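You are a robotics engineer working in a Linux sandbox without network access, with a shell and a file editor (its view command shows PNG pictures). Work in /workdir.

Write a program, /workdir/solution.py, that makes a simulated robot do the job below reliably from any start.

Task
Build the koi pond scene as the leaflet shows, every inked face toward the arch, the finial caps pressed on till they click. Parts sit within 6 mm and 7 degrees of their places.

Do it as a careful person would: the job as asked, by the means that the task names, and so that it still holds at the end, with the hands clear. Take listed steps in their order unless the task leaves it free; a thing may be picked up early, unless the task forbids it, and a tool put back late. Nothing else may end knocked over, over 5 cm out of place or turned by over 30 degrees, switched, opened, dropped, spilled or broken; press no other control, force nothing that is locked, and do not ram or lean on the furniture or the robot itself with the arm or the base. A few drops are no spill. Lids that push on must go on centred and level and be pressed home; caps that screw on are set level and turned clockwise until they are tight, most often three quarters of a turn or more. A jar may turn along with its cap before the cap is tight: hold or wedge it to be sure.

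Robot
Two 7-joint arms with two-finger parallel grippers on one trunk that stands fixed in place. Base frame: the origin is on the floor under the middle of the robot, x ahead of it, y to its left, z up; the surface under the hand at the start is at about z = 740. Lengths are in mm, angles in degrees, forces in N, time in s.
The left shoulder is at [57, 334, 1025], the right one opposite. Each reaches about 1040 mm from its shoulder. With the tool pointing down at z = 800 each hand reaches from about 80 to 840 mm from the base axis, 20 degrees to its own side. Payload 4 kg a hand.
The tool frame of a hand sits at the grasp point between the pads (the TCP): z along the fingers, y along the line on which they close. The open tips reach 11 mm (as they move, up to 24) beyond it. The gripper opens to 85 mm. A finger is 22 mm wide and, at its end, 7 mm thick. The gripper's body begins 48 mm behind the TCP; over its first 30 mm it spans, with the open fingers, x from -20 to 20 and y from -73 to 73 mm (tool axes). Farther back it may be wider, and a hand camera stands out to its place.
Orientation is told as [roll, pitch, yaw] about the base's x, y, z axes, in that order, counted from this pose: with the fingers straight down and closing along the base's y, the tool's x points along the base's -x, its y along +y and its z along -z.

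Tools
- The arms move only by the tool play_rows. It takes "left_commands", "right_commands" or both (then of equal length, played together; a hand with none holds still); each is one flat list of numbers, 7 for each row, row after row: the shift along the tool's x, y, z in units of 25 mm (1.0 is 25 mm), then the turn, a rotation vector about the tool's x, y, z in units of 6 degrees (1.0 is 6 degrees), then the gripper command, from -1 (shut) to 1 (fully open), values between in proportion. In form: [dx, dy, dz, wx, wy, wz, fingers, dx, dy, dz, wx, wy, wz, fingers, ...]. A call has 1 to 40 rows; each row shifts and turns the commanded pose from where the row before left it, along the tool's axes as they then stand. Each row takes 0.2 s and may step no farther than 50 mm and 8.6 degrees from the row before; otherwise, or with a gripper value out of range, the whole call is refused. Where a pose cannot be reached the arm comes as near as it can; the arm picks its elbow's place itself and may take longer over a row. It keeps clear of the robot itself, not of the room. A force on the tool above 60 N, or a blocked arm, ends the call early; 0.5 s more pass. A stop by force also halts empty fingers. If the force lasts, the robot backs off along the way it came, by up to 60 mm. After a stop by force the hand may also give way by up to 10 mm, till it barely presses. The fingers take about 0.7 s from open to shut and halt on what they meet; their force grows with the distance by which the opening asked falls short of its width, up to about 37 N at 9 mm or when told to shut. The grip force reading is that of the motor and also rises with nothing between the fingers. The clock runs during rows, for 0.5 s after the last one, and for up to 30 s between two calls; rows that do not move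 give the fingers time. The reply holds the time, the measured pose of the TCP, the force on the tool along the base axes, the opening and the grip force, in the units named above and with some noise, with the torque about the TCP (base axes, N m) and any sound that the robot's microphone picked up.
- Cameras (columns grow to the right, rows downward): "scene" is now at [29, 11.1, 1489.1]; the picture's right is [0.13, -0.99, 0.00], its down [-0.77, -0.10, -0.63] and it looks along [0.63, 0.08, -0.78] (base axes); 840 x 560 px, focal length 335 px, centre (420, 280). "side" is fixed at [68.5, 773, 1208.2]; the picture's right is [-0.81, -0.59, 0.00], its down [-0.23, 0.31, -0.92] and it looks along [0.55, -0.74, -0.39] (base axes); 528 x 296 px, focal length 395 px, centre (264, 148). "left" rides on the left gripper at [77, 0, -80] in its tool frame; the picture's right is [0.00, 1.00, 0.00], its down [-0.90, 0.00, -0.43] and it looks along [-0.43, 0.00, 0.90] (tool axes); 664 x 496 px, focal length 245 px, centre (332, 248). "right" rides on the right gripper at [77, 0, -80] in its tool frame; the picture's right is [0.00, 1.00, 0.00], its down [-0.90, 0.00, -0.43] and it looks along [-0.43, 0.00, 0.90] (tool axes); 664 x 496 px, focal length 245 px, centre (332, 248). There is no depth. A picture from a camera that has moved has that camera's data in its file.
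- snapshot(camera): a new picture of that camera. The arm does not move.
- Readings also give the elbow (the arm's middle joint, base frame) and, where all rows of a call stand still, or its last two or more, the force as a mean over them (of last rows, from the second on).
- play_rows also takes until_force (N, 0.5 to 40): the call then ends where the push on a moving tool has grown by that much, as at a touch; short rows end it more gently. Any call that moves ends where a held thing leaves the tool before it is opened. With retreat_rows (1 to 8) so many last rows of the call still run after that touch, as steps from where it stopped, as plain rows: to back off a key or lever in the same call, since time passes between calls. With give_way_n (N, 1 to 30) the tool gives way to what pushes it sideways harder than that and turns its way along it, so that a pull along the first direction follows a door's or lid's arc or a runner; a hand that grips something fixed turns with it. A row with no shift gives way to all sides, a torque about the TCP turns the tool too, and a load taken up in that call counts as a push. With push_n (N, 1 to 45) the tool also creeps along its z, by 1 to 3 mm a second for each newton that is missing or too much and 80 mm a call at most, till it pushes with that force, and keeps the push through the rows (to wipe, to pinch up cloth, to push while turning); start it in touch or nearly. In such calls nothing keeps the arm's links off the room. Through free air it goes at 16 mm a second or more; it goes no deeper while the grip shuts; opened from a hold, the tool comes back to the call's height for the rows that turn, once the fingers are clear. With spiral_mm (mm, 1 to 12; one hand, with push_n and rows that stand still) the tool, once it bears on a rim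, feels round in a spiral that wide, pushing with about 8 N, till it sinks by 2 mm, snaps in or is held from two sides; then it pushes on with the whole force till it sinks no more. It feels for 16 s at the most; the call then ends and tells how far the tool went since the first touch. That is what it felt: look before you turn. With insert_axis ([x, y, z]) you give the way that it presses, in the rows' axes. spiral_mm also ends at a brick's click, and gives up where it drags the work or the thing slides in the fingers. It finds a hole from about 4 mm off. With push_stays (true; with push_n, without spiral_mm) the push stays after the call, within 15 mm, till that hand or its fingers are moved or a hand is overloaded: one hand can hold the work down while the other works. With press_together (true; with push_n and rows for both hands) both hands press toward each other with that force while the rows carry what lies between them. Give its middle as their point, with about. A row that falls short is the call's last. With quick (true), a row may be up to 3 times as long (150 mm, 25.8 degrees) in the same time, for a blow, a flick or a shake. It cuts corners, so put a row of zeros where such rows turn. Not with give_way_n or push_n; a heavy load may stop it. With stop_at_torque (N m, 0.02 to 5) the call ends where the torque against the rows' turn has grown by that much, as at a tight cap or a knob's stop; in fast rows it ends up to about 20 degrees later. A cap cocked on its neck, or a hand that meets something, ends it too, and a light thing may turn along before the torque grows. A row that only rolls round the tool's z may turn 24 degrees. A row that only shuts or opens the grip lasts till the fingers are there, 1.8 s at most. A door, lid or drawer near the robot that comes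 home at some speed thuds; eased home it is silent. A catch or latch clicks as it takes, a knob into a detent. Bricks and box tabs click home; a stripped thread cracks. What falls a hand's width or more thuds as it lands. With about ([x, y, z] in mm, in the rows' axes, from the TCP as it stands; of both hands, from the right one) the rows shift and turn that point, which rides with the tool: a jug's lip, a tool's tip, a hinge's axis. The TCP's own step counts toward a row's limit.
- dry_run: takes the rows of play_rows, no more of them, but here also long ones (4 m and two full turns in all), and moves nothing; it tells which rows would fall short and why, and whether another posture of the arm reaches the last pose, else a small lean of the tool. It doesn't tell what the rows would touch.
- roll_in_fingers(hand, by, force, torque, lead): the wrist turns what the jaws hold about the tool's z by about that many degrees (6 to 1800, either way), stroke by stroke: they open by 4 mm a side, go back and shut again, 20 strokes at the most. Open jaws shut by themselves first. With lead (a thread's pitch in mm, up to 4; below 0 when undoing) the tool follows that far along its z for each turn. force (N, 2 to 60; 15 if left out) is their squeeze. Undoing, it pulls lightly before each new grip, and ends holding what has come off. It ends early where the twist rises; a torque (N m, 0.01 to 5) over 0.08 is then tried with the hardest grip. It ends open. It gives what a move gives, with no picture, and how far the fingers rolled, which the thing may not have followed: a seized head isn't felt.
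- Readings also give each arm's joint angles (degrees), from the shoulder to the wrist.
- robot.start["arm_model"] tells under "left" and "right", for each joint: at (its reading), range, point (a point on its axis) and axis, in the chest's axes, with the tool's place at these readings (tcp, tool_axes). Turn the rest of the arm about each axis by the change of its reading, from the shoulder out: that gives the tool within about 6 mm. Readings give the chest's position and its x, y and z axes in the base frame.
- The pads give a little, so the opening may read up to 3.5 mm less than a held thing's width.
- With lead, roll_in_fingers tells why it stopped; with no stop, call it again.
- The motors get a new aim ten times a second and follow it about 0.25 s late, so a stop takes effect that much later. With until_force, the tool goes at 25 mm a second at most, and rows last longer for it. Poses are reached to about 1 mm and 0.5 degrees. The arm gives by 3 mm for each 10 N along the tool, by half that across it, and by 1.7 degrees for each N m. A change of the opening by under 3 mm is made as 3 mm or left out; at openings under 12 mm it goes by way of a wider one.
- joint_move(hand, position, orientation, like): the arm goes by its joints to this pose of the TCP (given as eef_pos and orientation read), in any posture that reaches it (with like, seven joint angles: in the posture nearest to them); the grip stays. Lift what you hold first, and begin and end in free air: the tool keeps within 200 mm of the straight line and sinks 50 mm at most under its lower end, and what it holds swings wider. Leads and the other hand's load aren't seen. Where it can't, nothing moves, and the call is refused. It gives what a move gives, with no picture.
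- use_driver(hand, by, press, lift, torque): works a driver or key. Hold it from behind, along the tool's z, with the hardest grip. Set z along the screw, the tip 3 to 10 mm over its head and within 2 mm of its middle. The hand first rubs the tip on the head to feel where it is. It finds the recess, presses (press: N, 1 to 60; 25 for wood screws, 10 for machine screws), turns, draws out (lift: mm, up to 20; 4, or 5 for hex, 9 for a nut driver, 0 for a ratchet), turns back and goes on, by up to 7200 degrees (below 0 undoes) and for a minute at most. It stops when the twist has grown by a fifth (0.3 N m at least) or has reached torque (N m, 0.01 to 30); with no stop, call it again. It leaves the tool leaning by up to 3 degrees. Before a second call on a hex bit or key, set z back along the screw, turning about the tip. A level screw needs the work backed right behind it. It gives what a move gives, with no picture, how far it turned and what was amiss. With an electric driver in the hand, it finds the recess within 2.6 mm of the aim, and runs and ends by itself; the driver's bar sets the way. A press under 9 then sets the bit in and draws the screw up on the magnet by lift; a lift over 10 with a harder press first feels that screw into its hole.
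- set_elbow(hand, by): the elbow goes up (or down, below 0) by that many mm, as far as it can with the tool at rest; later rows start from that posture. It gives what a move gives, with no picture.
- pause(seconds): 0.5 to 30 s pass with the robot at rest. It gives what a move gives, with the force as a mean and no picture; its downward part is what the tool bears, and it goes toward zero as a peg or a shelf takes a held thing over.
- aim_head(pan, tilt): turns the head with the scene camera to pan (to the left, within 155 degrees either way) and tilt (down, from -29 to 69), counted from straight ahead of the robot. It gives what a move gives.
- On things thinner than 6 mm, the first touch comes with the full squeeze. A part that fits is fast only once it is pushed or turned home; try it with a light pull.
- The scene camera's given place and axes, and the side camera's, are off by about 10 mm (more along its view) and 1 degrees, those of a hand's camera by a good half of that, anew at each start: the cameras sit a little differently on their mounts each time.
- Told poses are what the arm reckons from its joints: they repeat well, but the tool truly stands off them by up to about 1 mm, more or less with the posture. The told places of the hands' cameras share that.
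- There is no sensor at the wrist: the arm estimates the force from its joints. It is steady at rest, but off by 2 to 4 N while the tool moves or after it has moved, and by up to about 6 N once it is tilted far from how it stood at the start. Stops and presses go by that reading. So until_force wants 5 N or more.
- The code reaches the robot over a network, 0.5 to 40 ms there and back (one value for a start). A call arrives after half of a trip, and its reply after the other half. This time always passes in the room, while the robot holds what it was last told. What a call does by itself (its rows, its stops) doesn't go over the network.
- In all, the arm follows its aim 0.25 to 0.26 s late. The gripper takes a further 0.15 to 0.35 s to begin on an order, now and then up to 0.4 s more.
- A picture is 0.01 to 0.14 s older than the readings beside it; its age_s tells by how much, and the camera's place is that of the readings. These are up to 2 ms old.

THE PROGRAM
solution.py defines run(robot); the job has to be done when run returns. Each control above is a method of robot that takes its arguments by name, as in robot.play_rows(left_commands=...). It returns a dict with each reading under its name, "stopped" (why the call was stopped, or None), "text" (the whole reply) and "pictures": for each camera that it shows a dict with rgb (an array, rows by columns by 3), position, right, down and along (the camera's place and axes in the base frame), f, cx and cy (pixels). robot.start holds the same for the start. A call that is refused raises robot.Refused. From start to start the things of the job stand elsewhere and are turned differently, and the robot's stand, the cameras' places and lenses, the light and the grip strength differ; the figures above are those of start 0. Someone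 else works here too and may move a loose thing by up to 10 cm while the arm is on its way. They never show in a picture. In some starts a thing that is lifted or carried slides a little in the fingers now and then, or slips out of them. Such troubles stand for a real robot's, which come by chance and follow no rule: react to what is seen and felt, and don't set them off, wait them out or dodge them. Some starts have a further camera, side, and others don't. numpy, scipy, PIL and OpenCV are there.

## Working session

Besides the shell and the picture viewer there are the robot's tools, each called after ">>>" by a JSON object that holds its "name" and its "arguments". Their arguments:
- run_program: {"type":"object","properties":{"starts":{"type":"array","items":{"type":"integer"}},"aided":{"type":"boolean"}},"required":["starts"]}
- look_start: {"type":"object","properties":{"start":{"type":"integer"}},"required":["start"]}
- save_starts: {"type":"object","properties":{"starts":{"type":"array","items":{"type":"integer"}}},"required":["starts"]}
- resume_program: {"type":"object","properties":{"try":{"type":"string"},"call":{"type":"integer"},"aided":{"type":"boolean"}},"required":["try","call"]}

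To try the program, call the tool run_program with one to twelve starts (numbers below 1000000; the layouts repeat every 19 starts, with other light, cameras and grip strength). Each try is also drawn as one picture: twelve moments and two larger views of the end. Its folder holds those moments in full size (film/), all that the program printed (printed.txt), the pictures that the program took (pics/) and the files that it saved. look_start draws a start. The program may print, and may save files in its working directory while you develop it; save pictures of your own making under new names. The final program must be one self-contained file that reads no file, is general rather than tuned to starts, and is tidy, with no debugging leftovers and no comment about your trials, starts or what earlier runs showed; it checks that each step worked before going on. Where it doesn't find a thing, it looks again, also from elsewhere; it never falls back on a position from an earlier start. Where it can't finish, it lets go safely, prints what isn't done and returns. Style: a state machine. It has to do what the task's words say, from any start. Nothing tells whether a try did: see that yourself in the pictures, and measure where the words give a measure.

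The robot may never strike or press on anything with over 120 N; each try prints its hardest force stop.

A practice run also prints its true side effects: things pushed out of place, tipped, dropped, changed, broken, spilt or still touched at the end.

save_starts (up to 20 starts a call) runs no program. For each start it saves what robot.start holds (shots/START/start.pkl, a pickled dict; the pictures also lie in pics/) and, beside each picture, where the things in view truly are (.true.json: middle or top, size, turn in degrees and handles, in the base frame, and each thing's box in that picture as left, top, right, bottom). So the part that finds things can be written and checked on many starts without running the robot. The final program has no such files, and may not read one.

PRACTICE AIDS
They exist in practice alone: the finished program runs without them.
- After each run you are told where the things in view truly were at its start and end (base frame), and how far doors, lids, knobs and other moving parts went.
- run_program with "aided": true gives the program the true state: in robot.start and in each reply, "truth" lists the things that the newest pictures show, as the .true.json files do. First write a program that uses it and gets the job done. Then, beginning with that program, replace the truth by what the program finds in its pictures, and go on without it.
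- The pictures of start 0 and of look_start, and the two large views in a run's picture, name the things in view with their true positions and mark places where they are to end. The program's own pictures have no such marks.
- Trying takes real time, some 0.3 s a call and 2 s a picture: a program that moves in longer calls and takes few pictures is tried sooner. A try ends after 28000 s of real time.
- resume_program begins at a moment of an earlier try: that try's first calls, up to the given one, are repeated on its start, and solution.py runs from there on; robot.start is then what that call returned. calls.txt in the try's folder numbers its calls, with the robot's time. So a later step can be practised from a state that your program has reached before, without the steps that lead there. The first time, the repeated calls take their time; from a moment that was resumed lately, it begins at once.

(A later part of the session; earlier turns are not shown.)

>>> {"name": "run_program", "arguments": {"starts": [0,19]}}

```text
start 0: the program ran to its end; ended at 74 s after 61 calls; force stops 0; side effects: none; picture: runs/005_start0/film.png
truly, at the start (base frame, mm): sky panel middle [700.0, 355.0, 822.0], turned -90.0 degrees; reed cutout middle [700.0, -75.0, 813.0], turned -90.0 degrees; reed cutout middle [700.0, -235.0, 813.0], turned -90.0 degrees; wave panel middle [640.0, 355.0, 794.0], turned -90.0 degrees; koi cutout middle [625.0, -235.0, 801.0], turned -90.0 degrees; koi cutout middle [625.0, -65.0, 801.0], turned -90.0 degrees; wave panel middle [580.0, 355.0, 786.0], turned -90.0 degrees; koi cutout middle [625.0, -150.0, 792.0], turned -90.0 degrees; koi cutout middle [550.0, -235.0, 792.0], turned -90.0 degrees; wave panel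 middle [520.0, 355.0, 778.0], turned -90.0 degrees; lily cutout middle [550.0, -70.0, 782.0], turned -90.0 degrees; lily cutout middle [550.0, -150.0, 782.0], turned -90.0 degrees; pebble panel middle [460.0, 355.0, 771.0], turned -90.0 degrees; arch post middle [700.0, -128.0, 829.0], turned -90.0 degrees; arch post middle [700.0, -182.0, 829.0], turned -90.0 degrees; arch beam middle [468.0, 100.0, 757.0], turned -90.0 degrees
truly, at the end (base frame, mm): sky panel middle [700.0, 355.0, 822.0], turned -90.0 degrees; reed cutout middle [700.0, -75.0, 813.0], turned -90.0 degrees; reed cutout middle [700.0, -235.0, 813.0], turned -90.0 degrees; wave panel middle [640.0, 355.0, 794.0], turned -90.0 degrees; koi cutout middle [625.0, -235.0, 801.0], turned -90.0 degrees; koi cutout middle [625.0, -65.0, 801.0], turned -90.0 degrees; wave panel middle [580.0, 355.0, 786.0], turned -90.0 degrees; koi cutout middle [625.0, -150.0, 792.0], turned -90.0 degrees; koi cutout middle [550.0, -235.0, 792.0], turned -90.0 degrees; wave panel middle [520.0, 355.0, 778.0], turned -90.0 degrees; lily cutout middle [550.0, -70.0, 782.0], turned -90.0 degrees; lily cutout middle [550.0, -150.0, 782.0], turned -90.0 degrees; pebble panel middle [460.0, 355.0, 771.0], turned -90.0 degrees; arch post middle [700.0, -128.0, 829.0], turned -90.0 degrees; arch post middle [700.0, -182.0, 829.0], turned -90.0 degrees; arch beam middle [468.0, 100.0, 757.0], turned -90.0 degrees
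iggle                 t  36.4 err [-0.1 -0.4  0.1] [0.1, 44.9, 89.9] [-0.9, -1.1, 1.2] [-27.4, 60.5, -45.5, 68.4, -7.5, 61.5, 94.3]
y out and back         t  37.4 err [ 0.1 -0.3  0.3] [0.1, 44.9, 89.9] [-1.1, -0.2, 0.7] [-27.4, 60.5, -45.5, 68.3, -7.5, 61.6, 94.3]
wiggle                 t  39.1 err [-0.1 -0.5  0.1] [0.1, 44.9, 89.9] [-0.5, 0.0, 0.1] [-27.4, 60.5, -45.5, 68.4, -7.5, 61.5, 94.3]
y out and back         t  40.0 err [ 0.1 -0.3  0.2] [0.1, 44.9, 89.9] [-0.3, 0.0, 0.2] [-27.3, 60.5, -45.5, 68.3, -7.5, 61.6, 94.3]
pause                  t  42.5 err [ 0.1 -0.2  0.3] [0.1, 44.9, 89.9] [-0.3, 0.1, 0.2] [-27.4, 60.5, -45.5, 68.3, -7.5, 61.6, 94.3]
pause                  t  45.0 err [ 0.1 -0.1  0.3] [0.1, 44.9, 89.9] [-0.2, 0.1, 0.1] [-27.4, 60.5, -45.5, 68.3, -7.5, 61.6, 94.3]
pause                  t  47.5 err [ 0.1 -0.2  0.3] [0.1, 44.9, 89.9] [-0.2, 0.1, 0.2] [-27.4, 60.5, -45.5, 68.3, -7.5, 61.6, 94.3]
down slow              t  50.0 err [ 0.2 -0.2  0.1] [0.1, 44.9, 89.9] [0.5, -1.0, 1.4] [-27.3, 61.3, -45.3, 68.6, -7.3, 60.7, 94.8]
up slow                t  52.6 err [-0.2 -0.3  0.2] [0.1, 44.9, 89.9] [-1.2, -0.9, 0.8] [-27.4, 60.5, -45.5, 68.4, -7.5, 61.5, 94.3]
down uf                t  54.1 err [ 0.4 -0.1  0.1] [0.2, 44.9, 89.9] [-0.1, -1.5, 1.6] [-27.3, 61.4, -45.3, 68.6, -7.2, 60.7, 94.8]
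up                     t  55.6 err [ 0.1 -0.3 -0.2] [0.1, 44.9, 89.9] [-0.9, -0.9, 0.6] [-27.4, 60.5, -45.5, 68.3, -7.4, 61.5, 94.3]
zeros                  t  58.1 err [ 0.1 -0.3 -0.3] [0.1, 44.9, 89.9] [-1.0, -1.0, 0.6] [-27.4, 60.5, -45.5, 68.3, -7.4, 61.5, 94.3]
move [470 100 960] left t 62.4 [476.3, 101.5, 959.3] [-5.8, -58.4, -32.7] F [-0.3, -0.6, 0.4] T [0.08, 0.07, 0.18] op 85.1 0.0 [1.9, 19.9, -17.0, 145.0, 23.1, -41.8, 175.4] [] dt 4.8
move [560 -50 950] right t 64.9 [559.3, -49.8, 950.4] [0.1, 0.0, -40.1] F [0.1, 0.1, -0.3] T [-0.18, -0.04, -0.16] op 0.0 29.5 [14.3, 43.7, -31.3, 65.4, 21.7, 76.3, 96.5] [] dt 2.9
move [560 -50 950] right t 68.1 [560.4, -50.0, 951.0] [-0.2, 0.0, -129.9] F [0.1, 0.0, -0.7] T [-0.15, -0.27, -0.17] op 0.0 29.3 [23.9, 40.8, -10.3, 65.3, 6.8, 74.5, 16.5] [] dt 3.6
move [560 -50 950] right t 69.8 [560.4, -49.9, 949.8] [-0.2, 0.0, -129.9] F [-0.2, 0.1, 0.0] T [-0.14, -0.19, -0.24] op 13.9 0.0 [23.9, 40.9, -10.3, 65.4, 6.8, 74.4, 16.5] [] dt 1.4
move [560 -50 900] right t 73.8 [560.3, -50.6, 898.7] [-0.2, -0.3, -40.2] F [-0.1, -0.3, 0.9] T [0.04, -0.03, -0.13] op 13.9 0.1 [14.2, 46.5, -30.7, 70.1, 23.6, 69.6, 94.7] [] dt 3.9

start 19: the program ran to its end; ended at 77 s after 61 calls; force stops 0; side effects: none; picture: runs/005_start19/film.png
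truly, at the start (base frame, mm): sky panel middle [700.0, 355.0, 822.0], turned -90.0 degrees; reed cutout middle [700.0, -74.0, 813.0], turned -90.0 degrees; reed cutout middle [700.0, -234.0, 813.0], turned -90.0 degrees; wave panel middle [640.0, 355.0, 794.0], turned -90.0 degrees; koi cutout middle [625.0, -235.0, 801.0], turned -90.0 degrees; koi cutout middle [625.0, -65.0, 801.0], turned -90.0 degrees; wave panel middle [580.0, 355.0, 786.0], turned -90.0 degrees; koi cutout middle [625.0, -149.0, 792.0], turned -90.0 degrees; koi cutout middle [550.0, -235.0, 792.0], turned -90.0 degrees; wave panel middle [520.0, 355.0, 778.0], turned -90.0 degrees; lily cutout middle [550.0, -70.0, 782.0], turned -90.0 degrees; lily cutout middle [550.0, -150.0, 782.0], turned -90.0 degrees; pebble panel middle [460.0, 355.0, 771.0], turned -90.0 degrees; arch post middle [700.0, -128.0, 829.0], turned -90.0 degrees; arch post middle [700.0, -182.0, 829.0], turned -90.0 degrees; arch beam middle [468.0, 100.0, 757.0], turned -90.0 degrees
truly, at the end (base frame, mm): sky panel middle [700.0, 355.0, 822.0], turned -90.0 degrees; reed cutout middle [700.0, -74.0, 813.0], turned -90.0 degrees; reed cutout middle [700.0, -234.0, 813.0], turned -90.0 degrees; wave panel middle [640.0, 355.0, 794.0], turned -90.0 degrees; koi cutout middle [625.0, -235.0, 801.0], turned -90.0 degrees; koi cutout middle [625.0, -65.0, 801.0], turned -90.0 degrees; wave panel middle [580.0, 355.0, 786.0], turned -90.0 degrees; koi cutout middle [625.0, -149.0, 792.0], turned -90.0 degrees; koi cutout middle [550.0, -235.0, 792.0], turned -90.0 degrees; wave panel middle [520.0, 355.0, 778.0], turned -90.0 degrees; lily cutout middle [550.0, -70.0, 782.0], turned -90.0 degrees; lily cutout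 middle [550.0, -150.0, 782.0], turned -90.0 degrees; pebble panel middle [460.0, 355.0, 771.0], turned -90.0 degrees; arch post middle [700.0, -128.0, 829.0], turned -90.0 degrees; arch post middle [700.0, -182.0, 829.0], turned -90.0 degrees; arch beam middle [468.0, 100.0, 757.0], turned -90.0 degrees
rr [ 0.3 -0.3 -0.3] [-0.1, 45.0, 90.1] [1.5, -0.3, -1.2] [-13.3, 52.7, -12.0, 69.7, -38.4, 68.4, 113.3]
y out and back         t  37.6 err [ 0.2 -0.5 -0.2] [-0.1, 45.0, 90.1] [1.8, 0.6, -0.8] [-13.3, 52.7, -12.0, 69.6, -38.4, 68.4, 113.3]
wiggle                 t  39.3 err [ 0.  -0.4 -0.2] [-0.1, 45.0, 90.1] [1.3, 0.4, -0.8] [-13.4, 52.7, -12.1, 69.7, -38.3, 68.4, 113.3]
y out and back         t  40.2 err [ 0.  -0.3 -0.2] [-0.1, 45.0, 90.2] [2.0, -0.1, -1.0] [-13.4, 52.7, -12.1, 69.7, -38.3, 68.4, 113.3]
pause                  t  42.7 err [ 0.  -0.2 -0.2] [-0.1, 45.0, 90.1] [2.2, -0.3, -1.1] [-13.4, 52.7, -12.1, 69.7, -38.3, 68.4, 113.3]
pause                  t  45.2 err [ 0.  -0.2 -0.2] [-0.1, 45.0, 90.1] [2.3, -0.4, -1.0] [-13.4, 52.7, -12.1, 69.7, -38.3, 68.4, 113.3]
pause                  t  47.7 err [ 0.  -0.2 -0.2] [-0.1, 45.0, 90.1] [2.2, -0.1, -1.1] [-13.4, 52.7, -12.1, 69.7, -38.3, 68.4, 113.3]
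down slow              t  50.3 err [0.  0.1 0. ] [0.0, 45.0, 90.2] [2.0, -0.5, 0.5] [-13.5, 53.5, -12.2, 70.1, -38.3, 67.5, 114.0]
up slow                t  52.8 err [ 0.2 -0.1 -0.2] [-0.1, 45.0, 90.1] [1.7, -0.4, -3.2] [-13.5, 52.7, -12.3, 69.7, -38.2, 68.3, 113.2]
down uf                t  54.3 err [-0.3  0.  -0.3] [0.0, 45.1, 90.2] [0.8, -1.1, 0.3] [-13.6, 53.6, -12.4, 70.1, -38.2, 67.4, 114.0]
up                     t  55.8 err [-0.2  0.1 -0.3] [-0.1, 45.0, 90.2] [0.2, -0.3, -1.9] [-13.6, 52.7, -12.4, 69.8, -38.1, 68.2, 113.2]
zeros                  t  58.3 err [-0.3  0.  -0.4] [-0.1, 45.0, 90.1] [0.1, -0.5, -1.9] [-13.6, 52.7, -12.4, 69.8, -38.1, 68.2, 113.2]
move [470 100 960] left t 65.9 [471.4, 99.5, 961.1] [-0.5, -59.7, -40.1] F [2.5, 1.6, -1.1] T [-0.09, 0.11, -0.31] op 85.1 0.0 [-36.3, 57.3, -87.7, 144.9, 142.3, 54.3, 75.9] [] dt 8.5
move [560 -50 950] right t 68.4 [559.9, -50.3, 950.1] [0.2, 0.0, -40.1] F [-0.5, -0.2, -0.4] T [0.07, -0.17, -0.13] op 0.0 30.1 [9.0, 47.0, -44.5, 65.2, 31.5, 79.0, 90.5] [] dt 2.8
move [560 -50 950] right t 71.5 [560.4, -50.2, 950.3] [-0.2, -0.1, -129.8] F [-0.4, -0.2, 0.0] T [-0.07, -0.05, -0.11] op 0.0 29.6 [17.3, 42.7, -24.4, 64.9, 16.6, 75.8, 10.2] [] dt 3.3
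move [560 -50 950] right t 73.3 [560.2, -50.2, 950.3] [0.2, 0.2, -130.3] F [-1.0, -0.6, 0.0] T [0.07, -0.09, -0.1] op 14.0 0.1 [17.4, 42.3, -24.3, 65.6, 16.7, 75.1, 9.5] [] dt 1.8
move [560 -50 900] right t 77.2 [559.7, -50.4, 899.8] [-0.3, 0.0, -39.8] F [-0.5, -0.5, -1.1] T [0.1, 0.0, -0.07] op 14.0 0.0 [8.6, 50.2, -44.2, 69.5, 34.1, 73.3, 88.5] [] dt 4.5
```

```bash
cd /workdir; ls runs; cut -c1-170 runs/005_start0/printed.txt; ls -l --time-style=full-iso runs/00[56]*/ | cut -c30-
```

```text
002_start0
003_start0
004_start0
005_start0
005_start19
move [654 188 900] left t 3.2 [654.2, 188.1, 900.0] [0.0, 44.9, 89.8] F [-1.4, -0.3, 0.3] T [0.07, 0.0, 0.25] op 85.1 0.1 [-27.4, 60.4, -45.4, 68.4, -7.5, 61.5, 94.3] [] 
pause                  t   4.8 err [ 0.2 -0.2  0. ] [0.1, 44.9, 89.9] [-1.4, -0.3, 0.4] [-27.3, 60.5, -45.4, 68.3, -7.5, 61.6, 94.3]
pause                  t   6.3 err [ 0.2 -0.2 -0.1] [0.1, 44.9, 89.9] [-1.4, -0.4, 0.4] [-27.3, 60.5, -45.4, 68.3, -7.5, 61.6, 94.3]
pause                  t   7.8 err [ 0.2 -0.2  0. ] [0.1, 44.9, 89.9] [-1.4, -0.4, 0.4] [-27.3, 60.5, -45.4, 68.3, -7.5, 61.6, 94.3]
+.3x                   t   8.5 err [-0.1 -0.2  0. ] [0.1, 44.9, 89.9] [-1.4, -0.4, 0.4] [-27.3, 60.5, -45.4, 68.3, -7.5, 61.6, 94.3]
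+.3x                   t   9.2 err [-0.4 -0.2 -0.1] [0.1, 44.9, 89.9] [-1.4, -0.3, 0.4] [-27.3, 60.5, -45.4, 68.3, -7.5, 61.6, 94.3]
+.3x                   t   9.9 err [ 0.1 -0.2 -0.1] [0.1, 44.9, 89.9] [-1.2, 0.1, 0.4] [-27.2, 60.6, -45.4, 68.0, -7.5, 61.7, 94.3]
+.3x                   t  10.7 err [-0.2 -0.1 -0.1] [0.1, 44.9, 89.9] [-1.2, 0.0, 0.4] [-27.2, 60.6, -45.4, 68.0, -7.5, 61.7, 94.3]
+.3x                   t  11.4 err [-0.5 -0.1  0. ] [0.1, 44.9, 89.9] [-1.2, 0.0, 0.4] [-27.2, 60.6, -45.4, 68.0, -7.5, 61.7, 94.3]
+.3x                   t  12.1 err [0.2 0.1 0.2] [0.1, 44.9, 89.9] [-1.1, -0.1, -0.3] [-27.1, 60.7, -45.4, 67.7, -7.5, 61.9, 94.3]
+.3x                   t  12.8 err [-0.2  0.1  0.1] [0.1, 44.9, 89.9] [-1.1, 0.0, -0.2] [-27.2, 60.7, -45.4, 67.7, -7.5, 61.9, 94.3]
+.3x                   t  13.5 err [-0.5  0.1  0.2] [0.1, 44.9, 89.9] [-1.1, -0.1, -0.2] [-27.2, 60.7, -45.4, 67.7, -7.5, 61.9, 94.3]
-.3x                   t  14.2 err [-0.2  0.1  0.2] [0.1, 44.9, 89.9] [-1.1, -0.1, -0.2] [-27.2, 60.7, -45.4, 67.7, -7.5, 61.9, 94.3]
-.3x                   t  14.9 err [0.1 0.2 0.2] [0.1, 44.9, 89.9] [-1.0, -0.1, -0.2] [-27.2, 60.7, -45.4, 67.7, -7.5, 61.9, 94.3]
-.3x                   t  15.7 err [0.4 0.2 0.2] [0.1, 44.9, 89.9] [-1.1, -0.1, -0.2] [-27.2, 60.7, -45.4, 67.7, -7.5, 61.9, 94.3]
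-.3x                   t  16.4 err [-0.2  0.   0.2] [0.1, 44.9, 89.9] [-0.5, 0.1, -0.4] [-27.3, 60.6, -45.4, 68.0, -7.5, 61.7, 94.3]
-.3x                   t  17.1 err [ 0.1 -0.1  0.2] [0.1, 44.9, 89.9] [-0.5, 0.1, -0.4] [-27.2, 60.6, -45.4, 68.0, -7.5, 61.7, 94.3]
-.3x                   t  17.8 err [ 0.4 -0.1  0.1] [0.1, 44.9, 89.9] [-0.4, 0.2, -0.3] [-27.3, 60.6, -45.4, 68.0, -7.5, 61.7, 94.3]
-.3x                   t  18.5 err [ 0.2 -0.2  0.1] [0.1, 44.9, 89.9] [-0.3, -0.8, -0.5] [-27.3, 60.5, -45.4, 68.2, -7.5, 61.6, 94.3]
-.3x                   t  19.2 err [ 0.5 -0.4 -0.2] [0.1, 44.9, 89.9] [-0.2, -0.7, -0.5] [-27.3, 60.5, -45.4, 68.2, -7.5, 61.6, 94.3]
[1, 0, 0]              t  19.9 err [ 0.2 -0.1 -0.4] [0.1, 44.9, 89.9] [-0.1, -0.7, -0.6] [-27.2, 60.6, -45.4, 67.9, -7.5, 61.7, 94.3]
[1, 0, 0]              t  20.7 err [ 0.3 -0.1 -0.2] [0.1, 44.9, 89.9] [-0.4, -1.1, 0.4] [-27.1, 60.7, -45.3, 67.7, -7.5, 61.9, 94.3]
[-1, 0, 0]             t  21.4 err [ 0.1 -0.2 -0.4] [0.1, 44.9, 89.9] [-0.2, -1.0, 0.1] [-27.2, 60.6, -45.4, 68.0, -7.5, 61.7, 94.3]
[-1, 0, 0]             t  22.1 err [ 0.3 -0.4 -0.4] [0.1, 44.9, 89.9] [-0.7, -1.4, 0.2] [-27.3, 60.5, -45.4, 68.3, -7.5, 61.5, 94.3]
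[0, 1, 0]              t  22.8 err [ 0.  -0.3 -0.1] [0.1, 44.9, 89.9] [-0.8, -1.3, 0.3] [-27.4, 60.5, -45.4, 68.3, -7.5, 61.6, 94.4]
[0, 1, 0]              t  23.5 err [ 0.1 -0.2 -0.1] [0.1, 44.9, 89.9] [-0.9, -1.5, 0.2] [-27.5, 60.5, -45.4, 68.3, -7.5, 61.7, 94.4]
[0, -1, 0]             t  24.2 err [-0.1 -0.4 -0.2] [0.1, 44.9, 89.9] [-1.4, -1.7, 0.5] [-27.4, 60.5, -45.4, 68.2, -7.5, 61.6, 94.4]
[0, -1, 0]             t  24.9 err [ 0.2 -0.4  0.1] [0.1, 44.9, 89.9] [-1.6, -1.9, 0.4] [-27.3, 60.5, -45.4, 68.2, -7.5, 61.6, 94.3]
[2, 0, 0]              t  25.7 err [-0.2  0.   0.2] [0.1, 44.9, 89.9] [-1.6, -1.6, 0.3] [-27.2, 60.6, -45.4, 67.7, -7.5, 61.9, 94.2]
[-2, 0, 0]             t  26.4 err [0.  0.  0.5] [0.1, 44.9, 89.9] [-1.5, -0.9, 0.3] [-27.4, 60.5, -45.5, 68.3, -7.5, 61.5, 94.3]
[0, 0, 5]              t  27.1 err [-0.5 -0.2 -0.1] [0.1, 44.9, 89.9] [-1.1, -1.7, -0.1] [-27.4, 60.1, -45.5, 68.2, -7.6, 62.0, 94.0]
[0, 0, -5]             t  27.8 err [-0.3 -0.2 -0.5] [0.2, 45.0, 89.9] [-0.9, -0.5, -0.1] [-27.4, 60.5, -45.4, 68.4, -7.5, 61.5, 94.3]
[0, 0, 10]             t  28.5 err [-0.4  0.   0. ] [0.1, 44.9, 89.9] [-1.3, -0.5, -0.1] [-27.4, 59.6, -45.6, 68.0, -7.7, 62.4, 93.7]
[0, 0, -10]            t  29.2 err [-0.4 -0.4  0. ] [0.2, 45.0, 89.9] [-0.9, -1.0, 0.7] [-27.4, 60.5, -45.5, 68.3, -7.5, 61.6, 94.3]
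[0, 0, 10]             t  29.9 err [-0.4  0.  -0.4] [0.1, 44.9, 89.9] [-0.2, -1.0, -0.7] [-27.4, 59.7, -45.6, 68.0, -7.7, 62.4, 93.7]
[0.5, 0, -10]          t  30.7 err [-0.5 -0.5 -0.4] [0.2, 45.0, 89.9] [0.0, -1.0, -0.1] [-27.4, 60.6, -45.5, 68.3, -7.5, 61.6, 94.3]
[0, 0, 10]             t  31.4 err [-0.2 -0.9 -0.2] [0.1, 44.9, 89.9] [-0.4, -0.7, -0.6] [-27.2, 59.7, -45.6, 67.8, -7.7, 62.4, 93.7]
[-0.5, 0, -10]         t  32.1 err [-0.1 -0.3 -0.4] [0.2, 45.0, 89.9] [-1.5, -1.2, 0.6] [-27.4, 60.6, -45.5, 68.3, -7.5, 61.6, 94.3]
wiggle                 t  33.8 err [ 0.2 -0.3 -0.1] [0.1, 44.9, 89.9] [-1.0, -0.5, -0.7] [-27.3, 60.5, -45.5, 68.3, -7.5, 61.6, 94.3]
y out and back         t  34.7 err [ 0.4 -0.5  0. ] [0.1, 44.9, 89.9] [-1.0, -0.5, -0.9] [-27.3, 60.5, -45.5, 68.2, -7.5, 61.6, 94.3]
wiggle                 t  36.4 err [-0.1 -0.4  0.1] [0.1, 44.9, 89.9] [-0.9, -1.1, 1.2] [-27.4, 60.5, -45.5, 68.4, -7.5, 61.5, 94.3]
y out and back         t  37.4 err [ 0.1 -0.3  0.3] [0.1, 44.9, 89.9] [-1.1, -0.2, 0.7] [-27.4, 60.5, -45.5, 68.3, -7.5, 61.6, 94.3]
wiggle                 t  39.1 err [-0.1 -0.5  0.1] [0.1, 44.9, 89.9] [-0.5, 0.0, 0.1] [-27.4, 60.5, -45.5, 68.4, -7.5, 61.5, 94.3]
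y out and back         t  40.0 err [ 0.1 -0.3  0.2] [0.1, 44.9, 89.9] [-0.3, 0.0, 0.2] [-27.3, 60.5, -45.5, 68.3, -7.5, 61.6, 94.3]
pause                  t  42.5 err [ 0.1 -0.2  0.3] [0.1, 44.9, 89.9] [-0.3, 0.1, 0.2] [-27.4, 60.5, -45.5, 68.3, -7.5, 61.6, 94.3]
pause                  t  45.0 err [ 0.1 -0.1  0.3] [0.1, 44.9, 89.9] [-0.2, 0.1, 0.1] [-27.4, 60.5, -45.5, 68.3, -7.5, 61.6, 94.3]
pause                  t  47.5 err [ 0.1 -0.2  0.3] [0.1, 44.9, 89.9] [-0.2, 0.1, 0.2] [-27.4, 60.5, -45.5, 68.3, -7.5, 61.6, 94.3]
down slow              t  50.0 err [ 0.2 -0.2  0.1] [0.1, 44.9, 89.9] [0.5, -1.0, 1.4] [-27.3, 61.3, -45.3, 68.6, -7.3, 60.7, 94.8]
up slow                t  52.6 err [-0.2 -0.3  0.2] [0.1, 44.9, 89.9] [-1.2, -0.9, 0.8] [-27.4, 60.5, -45.5, 68.4, -7.5, 61.5, 94.3]
down uf                t  54.1 err [ 0.4 -0.1  0.1] [0.2, 44.9, 89.9] [-0.1, -1.5, 1.6] [-27.3, 61.4, -45.3, 68.6, -7.2, 60.7, 94.8]
up                     t  55.6 err [ 0.1 -0.3 -0.2] [0.1, 44.9, 89.9] [-0.9, -0.9, 0.6] [-27.4, 60.5, -45.5, 68.3, -7.4, 61.5, 94.3]
zeros                  t  58.1 err [ 0.1 -0.3 -0.3] [0.1, 44.9, 89.9] [-1.0, -1.0, 0.6] [-27.4, 60.5, -45.5, 68.3, -7.4, 61.5, 94.3]
move [470 100 960] left t 62.4 [476.3, 101.5, 959.3] [-5.8, -58.4, -32.7] F [-0.3, -0.6, 0.4] T [0.08, 0.07, 0.18] op 85.1 0.0 [1.9, 19.9, -17.0, 145.0, 23.1, -41.8, 175.
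move [560 -50 950] right t 64.9 [559.3, -49.8, 950.4] [0.1, 0.0, -40.1] F [0.1, 0.1, -0.3] T [-0.18, -0.04, -0.16] op 0.0 29.5 [14.3, 43.7, -31.3, 65.4, 21.7, 76.3, 96.5]
move [560 -50 950] right t 68.1 [560.4, -50.0, 951.0] [-0.2, 0.0, -129.9] F [0.1, 0.0, -0.7] T [-0.15, -0.27, -0.17] op 0.0 29.3 [23.9, 40.8, -10.3, 65.3, 6.8, 74.5, 16.5
move [560 -50 950] right t 69.8 [560.4, -49.9, 949.8] [-0.2, 0.0, -129.9] F [-0.2, 0.1, 0.0] T [-0.14, -0.19, -0.24] op 13.9 0.0 [23.9, 40.9, -10.3, 65.4, 6.8, 74.4, 16.5
move [560 -50 900] right t 73.8 [560.3, -50.6, 898.7] [-0.2, -0.3, -40.2] F [-0.1, -0.3, 0.9] T [0.04, -0.03, -0.13] op 13.9 0.1 [14.2, 46.5, -30.7, 70.1, 23.6, 69.6, 94.


176 1970-01-01 00:00:00.000000000 +0000 calls.txt
096 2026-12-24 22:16:06.885196797 +0000 film
784 1970-01-01 00:00:00.000000000 +0000 film.png
785 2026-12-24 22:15:44.596711936 +0000 gv_left_00.pkl
686 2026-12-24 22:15:49.737957883 +0000 gv_left_01.pkl
785 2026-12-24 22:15:52.090668476 +0000 gv_left_02.pkl
785 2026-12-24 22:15:57.309334628 +0000 gv_left_03.pkl
096 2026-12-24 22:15:57.294528298 +0000 pics
865 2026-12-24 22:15:55.944166552 +0000 printed.txt
507 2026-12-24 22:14:38.584134050 +0000 solution.py



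177 1970-01-01 00:00:00.000000000 +0000 calls.txt
096 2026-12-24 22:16:10.377196944 +0000 film
463 1970-01-01 00:00:00.000000000 +0000 film.png
785 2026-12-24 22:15:47.420051165 +0000 gv_left_00.pkl
686 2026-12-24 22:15:52.564387604 +0000 gv_left_01.pkl
785 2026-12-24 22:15:55.272348071 +0000 gv_left_02.pkl
785 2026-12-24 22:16:01.138581027 +0000 gv_left_03.pkl
096 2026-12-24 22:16:01.110666707 +0000 pics
994 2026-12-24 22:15:59.773196497 +0000 printed.txt
507 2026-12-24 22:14:36.994316593 +0000 solution.py
```

```bash
cd /workdir; ls; ls dev runs; cat dev/lib0.py; cat dev/v.py dev/g.py; cat dev/e4.py
```

```text
dev
pics
runs
shots
solution.py
start0
tmp
dev:
cal1.py
cal2.py
cal3.py
cal4.py
cal5.py
e1.py
e2.py
e3.py
e4.py
g.py
lib0.py
v.py

runs:
002_start0
003_start0
004_start0
005_start0
005_start19
import numpy as np, pickle, time
from scipy.spatial.transform import Rotation as Rot
R0 = np.diag([-1.0, 1.0, -1.0])
def ori(r, p, y):
    return Rot.from_euler('xyz', [r, p, y], degrees=True).as_matrix() @ R0
def rpy(R):
    return Rot.from_matrix(R @ R0).as_euler('xyz', degrees=True)
class Bot:
    def __init__(s, robot):
        s.r = robot; s.last = robot.start; s.n = 0
        s.g = {h: robot.start[h+'_opening']/42.5-1 for h in ('left','right')}
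        s.g = {h: float(np.clip(v,-1,1)) for h,v in s.g.items()}
    def pose(s, h):
        return np.array(s.last[h+'_eef_pos'], float), ori(*s.last[h+'_orientation'])
    def rows(s, p, R, p1, R1, g, step=40, turn=8):
        rv = Rot.from_matrix(R.T @ R1).as_rotvec(degrees=True)
        n = int(max(1, np.ceil(np.linalg.norm(p1-p)/step), np.ceil(np.linalg.norm(rv)/turn)))
        out = []
        for i in range(n):
            Ri = R @ Rot.from_rotvec(rv*i/n, degrees=True).as_matrix()
            out.append(list(Ri.T @ (p1-p)/n/25) + list(rv/n/6) + [g])
        return out
    def play(s, h, rows, **kw):
        for i in range(0, len(rows), 40):
            t=time.time()
            s.last = s.r.play_rows(**{h+'_commands': [float(v) for r in rows[i:i+40] for v in r]}, **kw)
            s.dt=time.time()-t
            if s.last['stopped']: print('STOP', s.last['stopped']); break
        return s.last
    def move(s, h, p1, R1=None, step=40, turn=8, grip=None, still=0, **kw):
        p, R = s.pose(h)
        if R1 is None: R1 = R
        if grip is not None: s.g[h] = grip/42.5-1
        rows = s.rows(p, R, np.array(p1, float), R1, s.g[h], step, turn) + [[0]*6+[s.g[h]]]*still
        s.play(h, rows, **kw)
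        s.show(h, 'move %s'%np.round(p1,1))
        return s.last
    def grip(s, h, w, n=2):
        s.g[h] = w/42.5-1
        s.play(h, [[0]*6+[s.g[h]]]*n); s.show(h,'grip %s'%w)
    def show(s, h, tag=''):
        L = s.last
        print(tag, h, 't', L['time_s'], L[h+'_eef_pos'], L[h+'_orientation'], 'F', L[h+'_wrist_force'], 'T', L[h+'_ft_torque'], 'op', L[h+'_opening'], L[h+'_grasp_force'], L[h+'_joint angles'], list(L.get('pictures',{})), 'dt %.1f'%getattr(s,'dt',0))
    def snap(s, cam, name):
        r = s.r.snapshot(camera=cam)
        pickle.dump(r, open(name+'.pkl','wb'))
        return r
    def look(s, cam, name):
        r=s.r.snapshot(camera=cam)
        r['state']={a:c for a,c in s.last.items() if a not in('pictures','truth','text')}
        pickle.dump(r,open('%s_%s_%02d.pkl'%(name,cam,s.n),'wb')); s.n+=1
        return r
    def step(s, h, d, w=(0,0,0), n=1, still=0, **kw):
        p,R=s.pose(h)
        rows=[list(R.T@np.array(d,float)/n/25)+list(R.T@np.array(w,float)/n/6)+[s.g[h]]]*n+[[0]*6+[s.g[h]]]*still
        s.play(h,rows,**kw); s.show(h,'step %s %s'%(d,w)); return s.last
def flat(side, phi):
    return Rot.from_euler('x',-side*phi,degrees=True).as_matrix()@ori(0,0,90*side)
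import pickle, numpy as np, cv2, sys, json
from PIL import Image
def load(p):
    d=pickle.load(open(p,'rb')); return list(d['pictures'].values())[0]
def loadpng(p):
    d=json.load(open(p[:-4]+'.json')); d={k:(np.array(v) if isinstance(v,list) else v) for k,v in d.items()}
    d['rgb']=np.array(Image.open(p).convert('RGB')); return d
def up(im,s): return cv2.resize(im,None,fx=s,fy=s,interpolation=cv2.INTER_CUBIC)
def save(im,n): Image.fromarray(np.ascontiguousarray(im)).save('/workdir/tmp/'+n+'.png')
def grid(ims,c):
    ims=list(ims)
    h=max(i.shape[0] for i in ims); w=max(i.shape[1] for i in ims)
    ims=[np.pad(i,((0,h-i.shape[0]),(0,w-i.shape[1]),(0,0))) for i in ims]
    while len(ims)%c: ims.append(np.zeros_like(ims[0]))
    return np.vstack([np.hstack(ims[i:i+c]) for i in range(0,len(ims),c)])
import pickle, glob, numpy as np, cv2
from scipy.spatial.transform import Rotation as Rot
from scipy.optimize import least_squares
from scipy.ndimage import map_coordinates, gaussian_filter
from v import *
def camR(p):
    R=np.array([p['right'],p['down'],p['along']],float).T
    u,_,vt=np.linalg.svd(R); return u@vt
def cam(p,c=np.zeros(6)):
    R=camR(p); return np.array(p['position'])+R@c[:3], R@Rot.from_rotvec(c[3:6],degrees=True).as_matrix()
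def proj(p,X,c=np.zeros(6)):
    t,R=cam(p,c); q=(np.asarray(X,float)-t)@R
    return np.stack([p['cx']+p['f']*q[...,0]/q[...,2],p['cy']+p['f']*q[...,1]/q[...,2]],-1)
def rect(p,o,eu,ev,nu,nv,s,c=np.zeros(6)):
    u,v=np.meshgrid(np.arange(nu)/s,np.arange(nv)/s)
    X=np.array(o,float)+u[...,None]*np.array(eu)+v[...,None]*np.array(ev)
    q=(proj(p,X,c)-0.5).astype(np.float32)
    return cv2.remap(p['rgb'],q[...,0],q[...,1],cv2.INTER_CUBIC)
def run(robot):
    b = Bot(robot)
    h='left'; R=flat(1,45)
    b.move(h,[654,188,900],R)
    cmd=[np.array([654,188,900.])]
    def rep(tag):
        L=b.last; print('%-22s t %5.1f'%(tag,L['time_s']),'err',np.round(np.array(L[h+'_eef_pos'])-cmd[0],1),L[h+'_orientation'],L[h+'_wrist_force'],L[h+'_joint angles'])
    def path(ds,tag,**kw):
        _,R=b.pose(h)
        b.play(h,[list(R.T@np.array(d,float)/25)+[0,0,0,1] for d in ds],**kw); cmd[0]=cmd[0]+np.sum(ds,0); rep(tag)
    for i in range(3): b.last=robot.pause(seconds=1); rep('pause')
    for i in range(8): path([[.3,0,0]],'+.3x')
    for i in range(8): path([[-.3,0,0]],'-.3x')
    for d in ([1,0,0],[1,0,0],[-1,0,0],[-1,0,0],[0,1,0],[0,1,0],[0,-1,0],[0,-1,0],[2,0,0],[-2,0,0],[0,0,5],[0,0,-5],[0,0,10],[0,0,-10],[0,0,10],[0.5,0,-10],[0,0,10],[-.5,0,-10]):
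        path([d],str(d))
    for k in range(3):
        path([[3,0,0],[-5,0,0],[3.3,0,0],[-2,0,0],[1,0,0],[-.3,0,0]],'wiggle')
        path([[0,3,0],[0,-3,0]],'y out and back')
    for i in range(3): b.last=robot.pause(seconds=2); rep('pause')
    path([[0,0,-1]]*10,'down slow'); path([[0,0,1]]*10,'up slow')
    path([[0,0,-2]]*5,'down uf',until_force=6); path([[0,0,2]]*5,'up')
    path([[0,0,0]]*10,'zeros')
    b.move(h,[470,100,960],ori(0,-60,-40))
    b.move('right',[560,-50,950],ori(0,0,-40),grip=0,still=4)
    b.look('left','gv')
    b.move('right',[560,-50,950],ori(0,0,-130),still=1)
    b.look('left','gv')
    b.move('right',[560,-50,950],ori(0,0,-130),grip=14,still=5)
    b.look('left','gv')
    b.move('right',[560,-50,900],ori(0,0,-40),still=5)
    b.look('left','gv')
```

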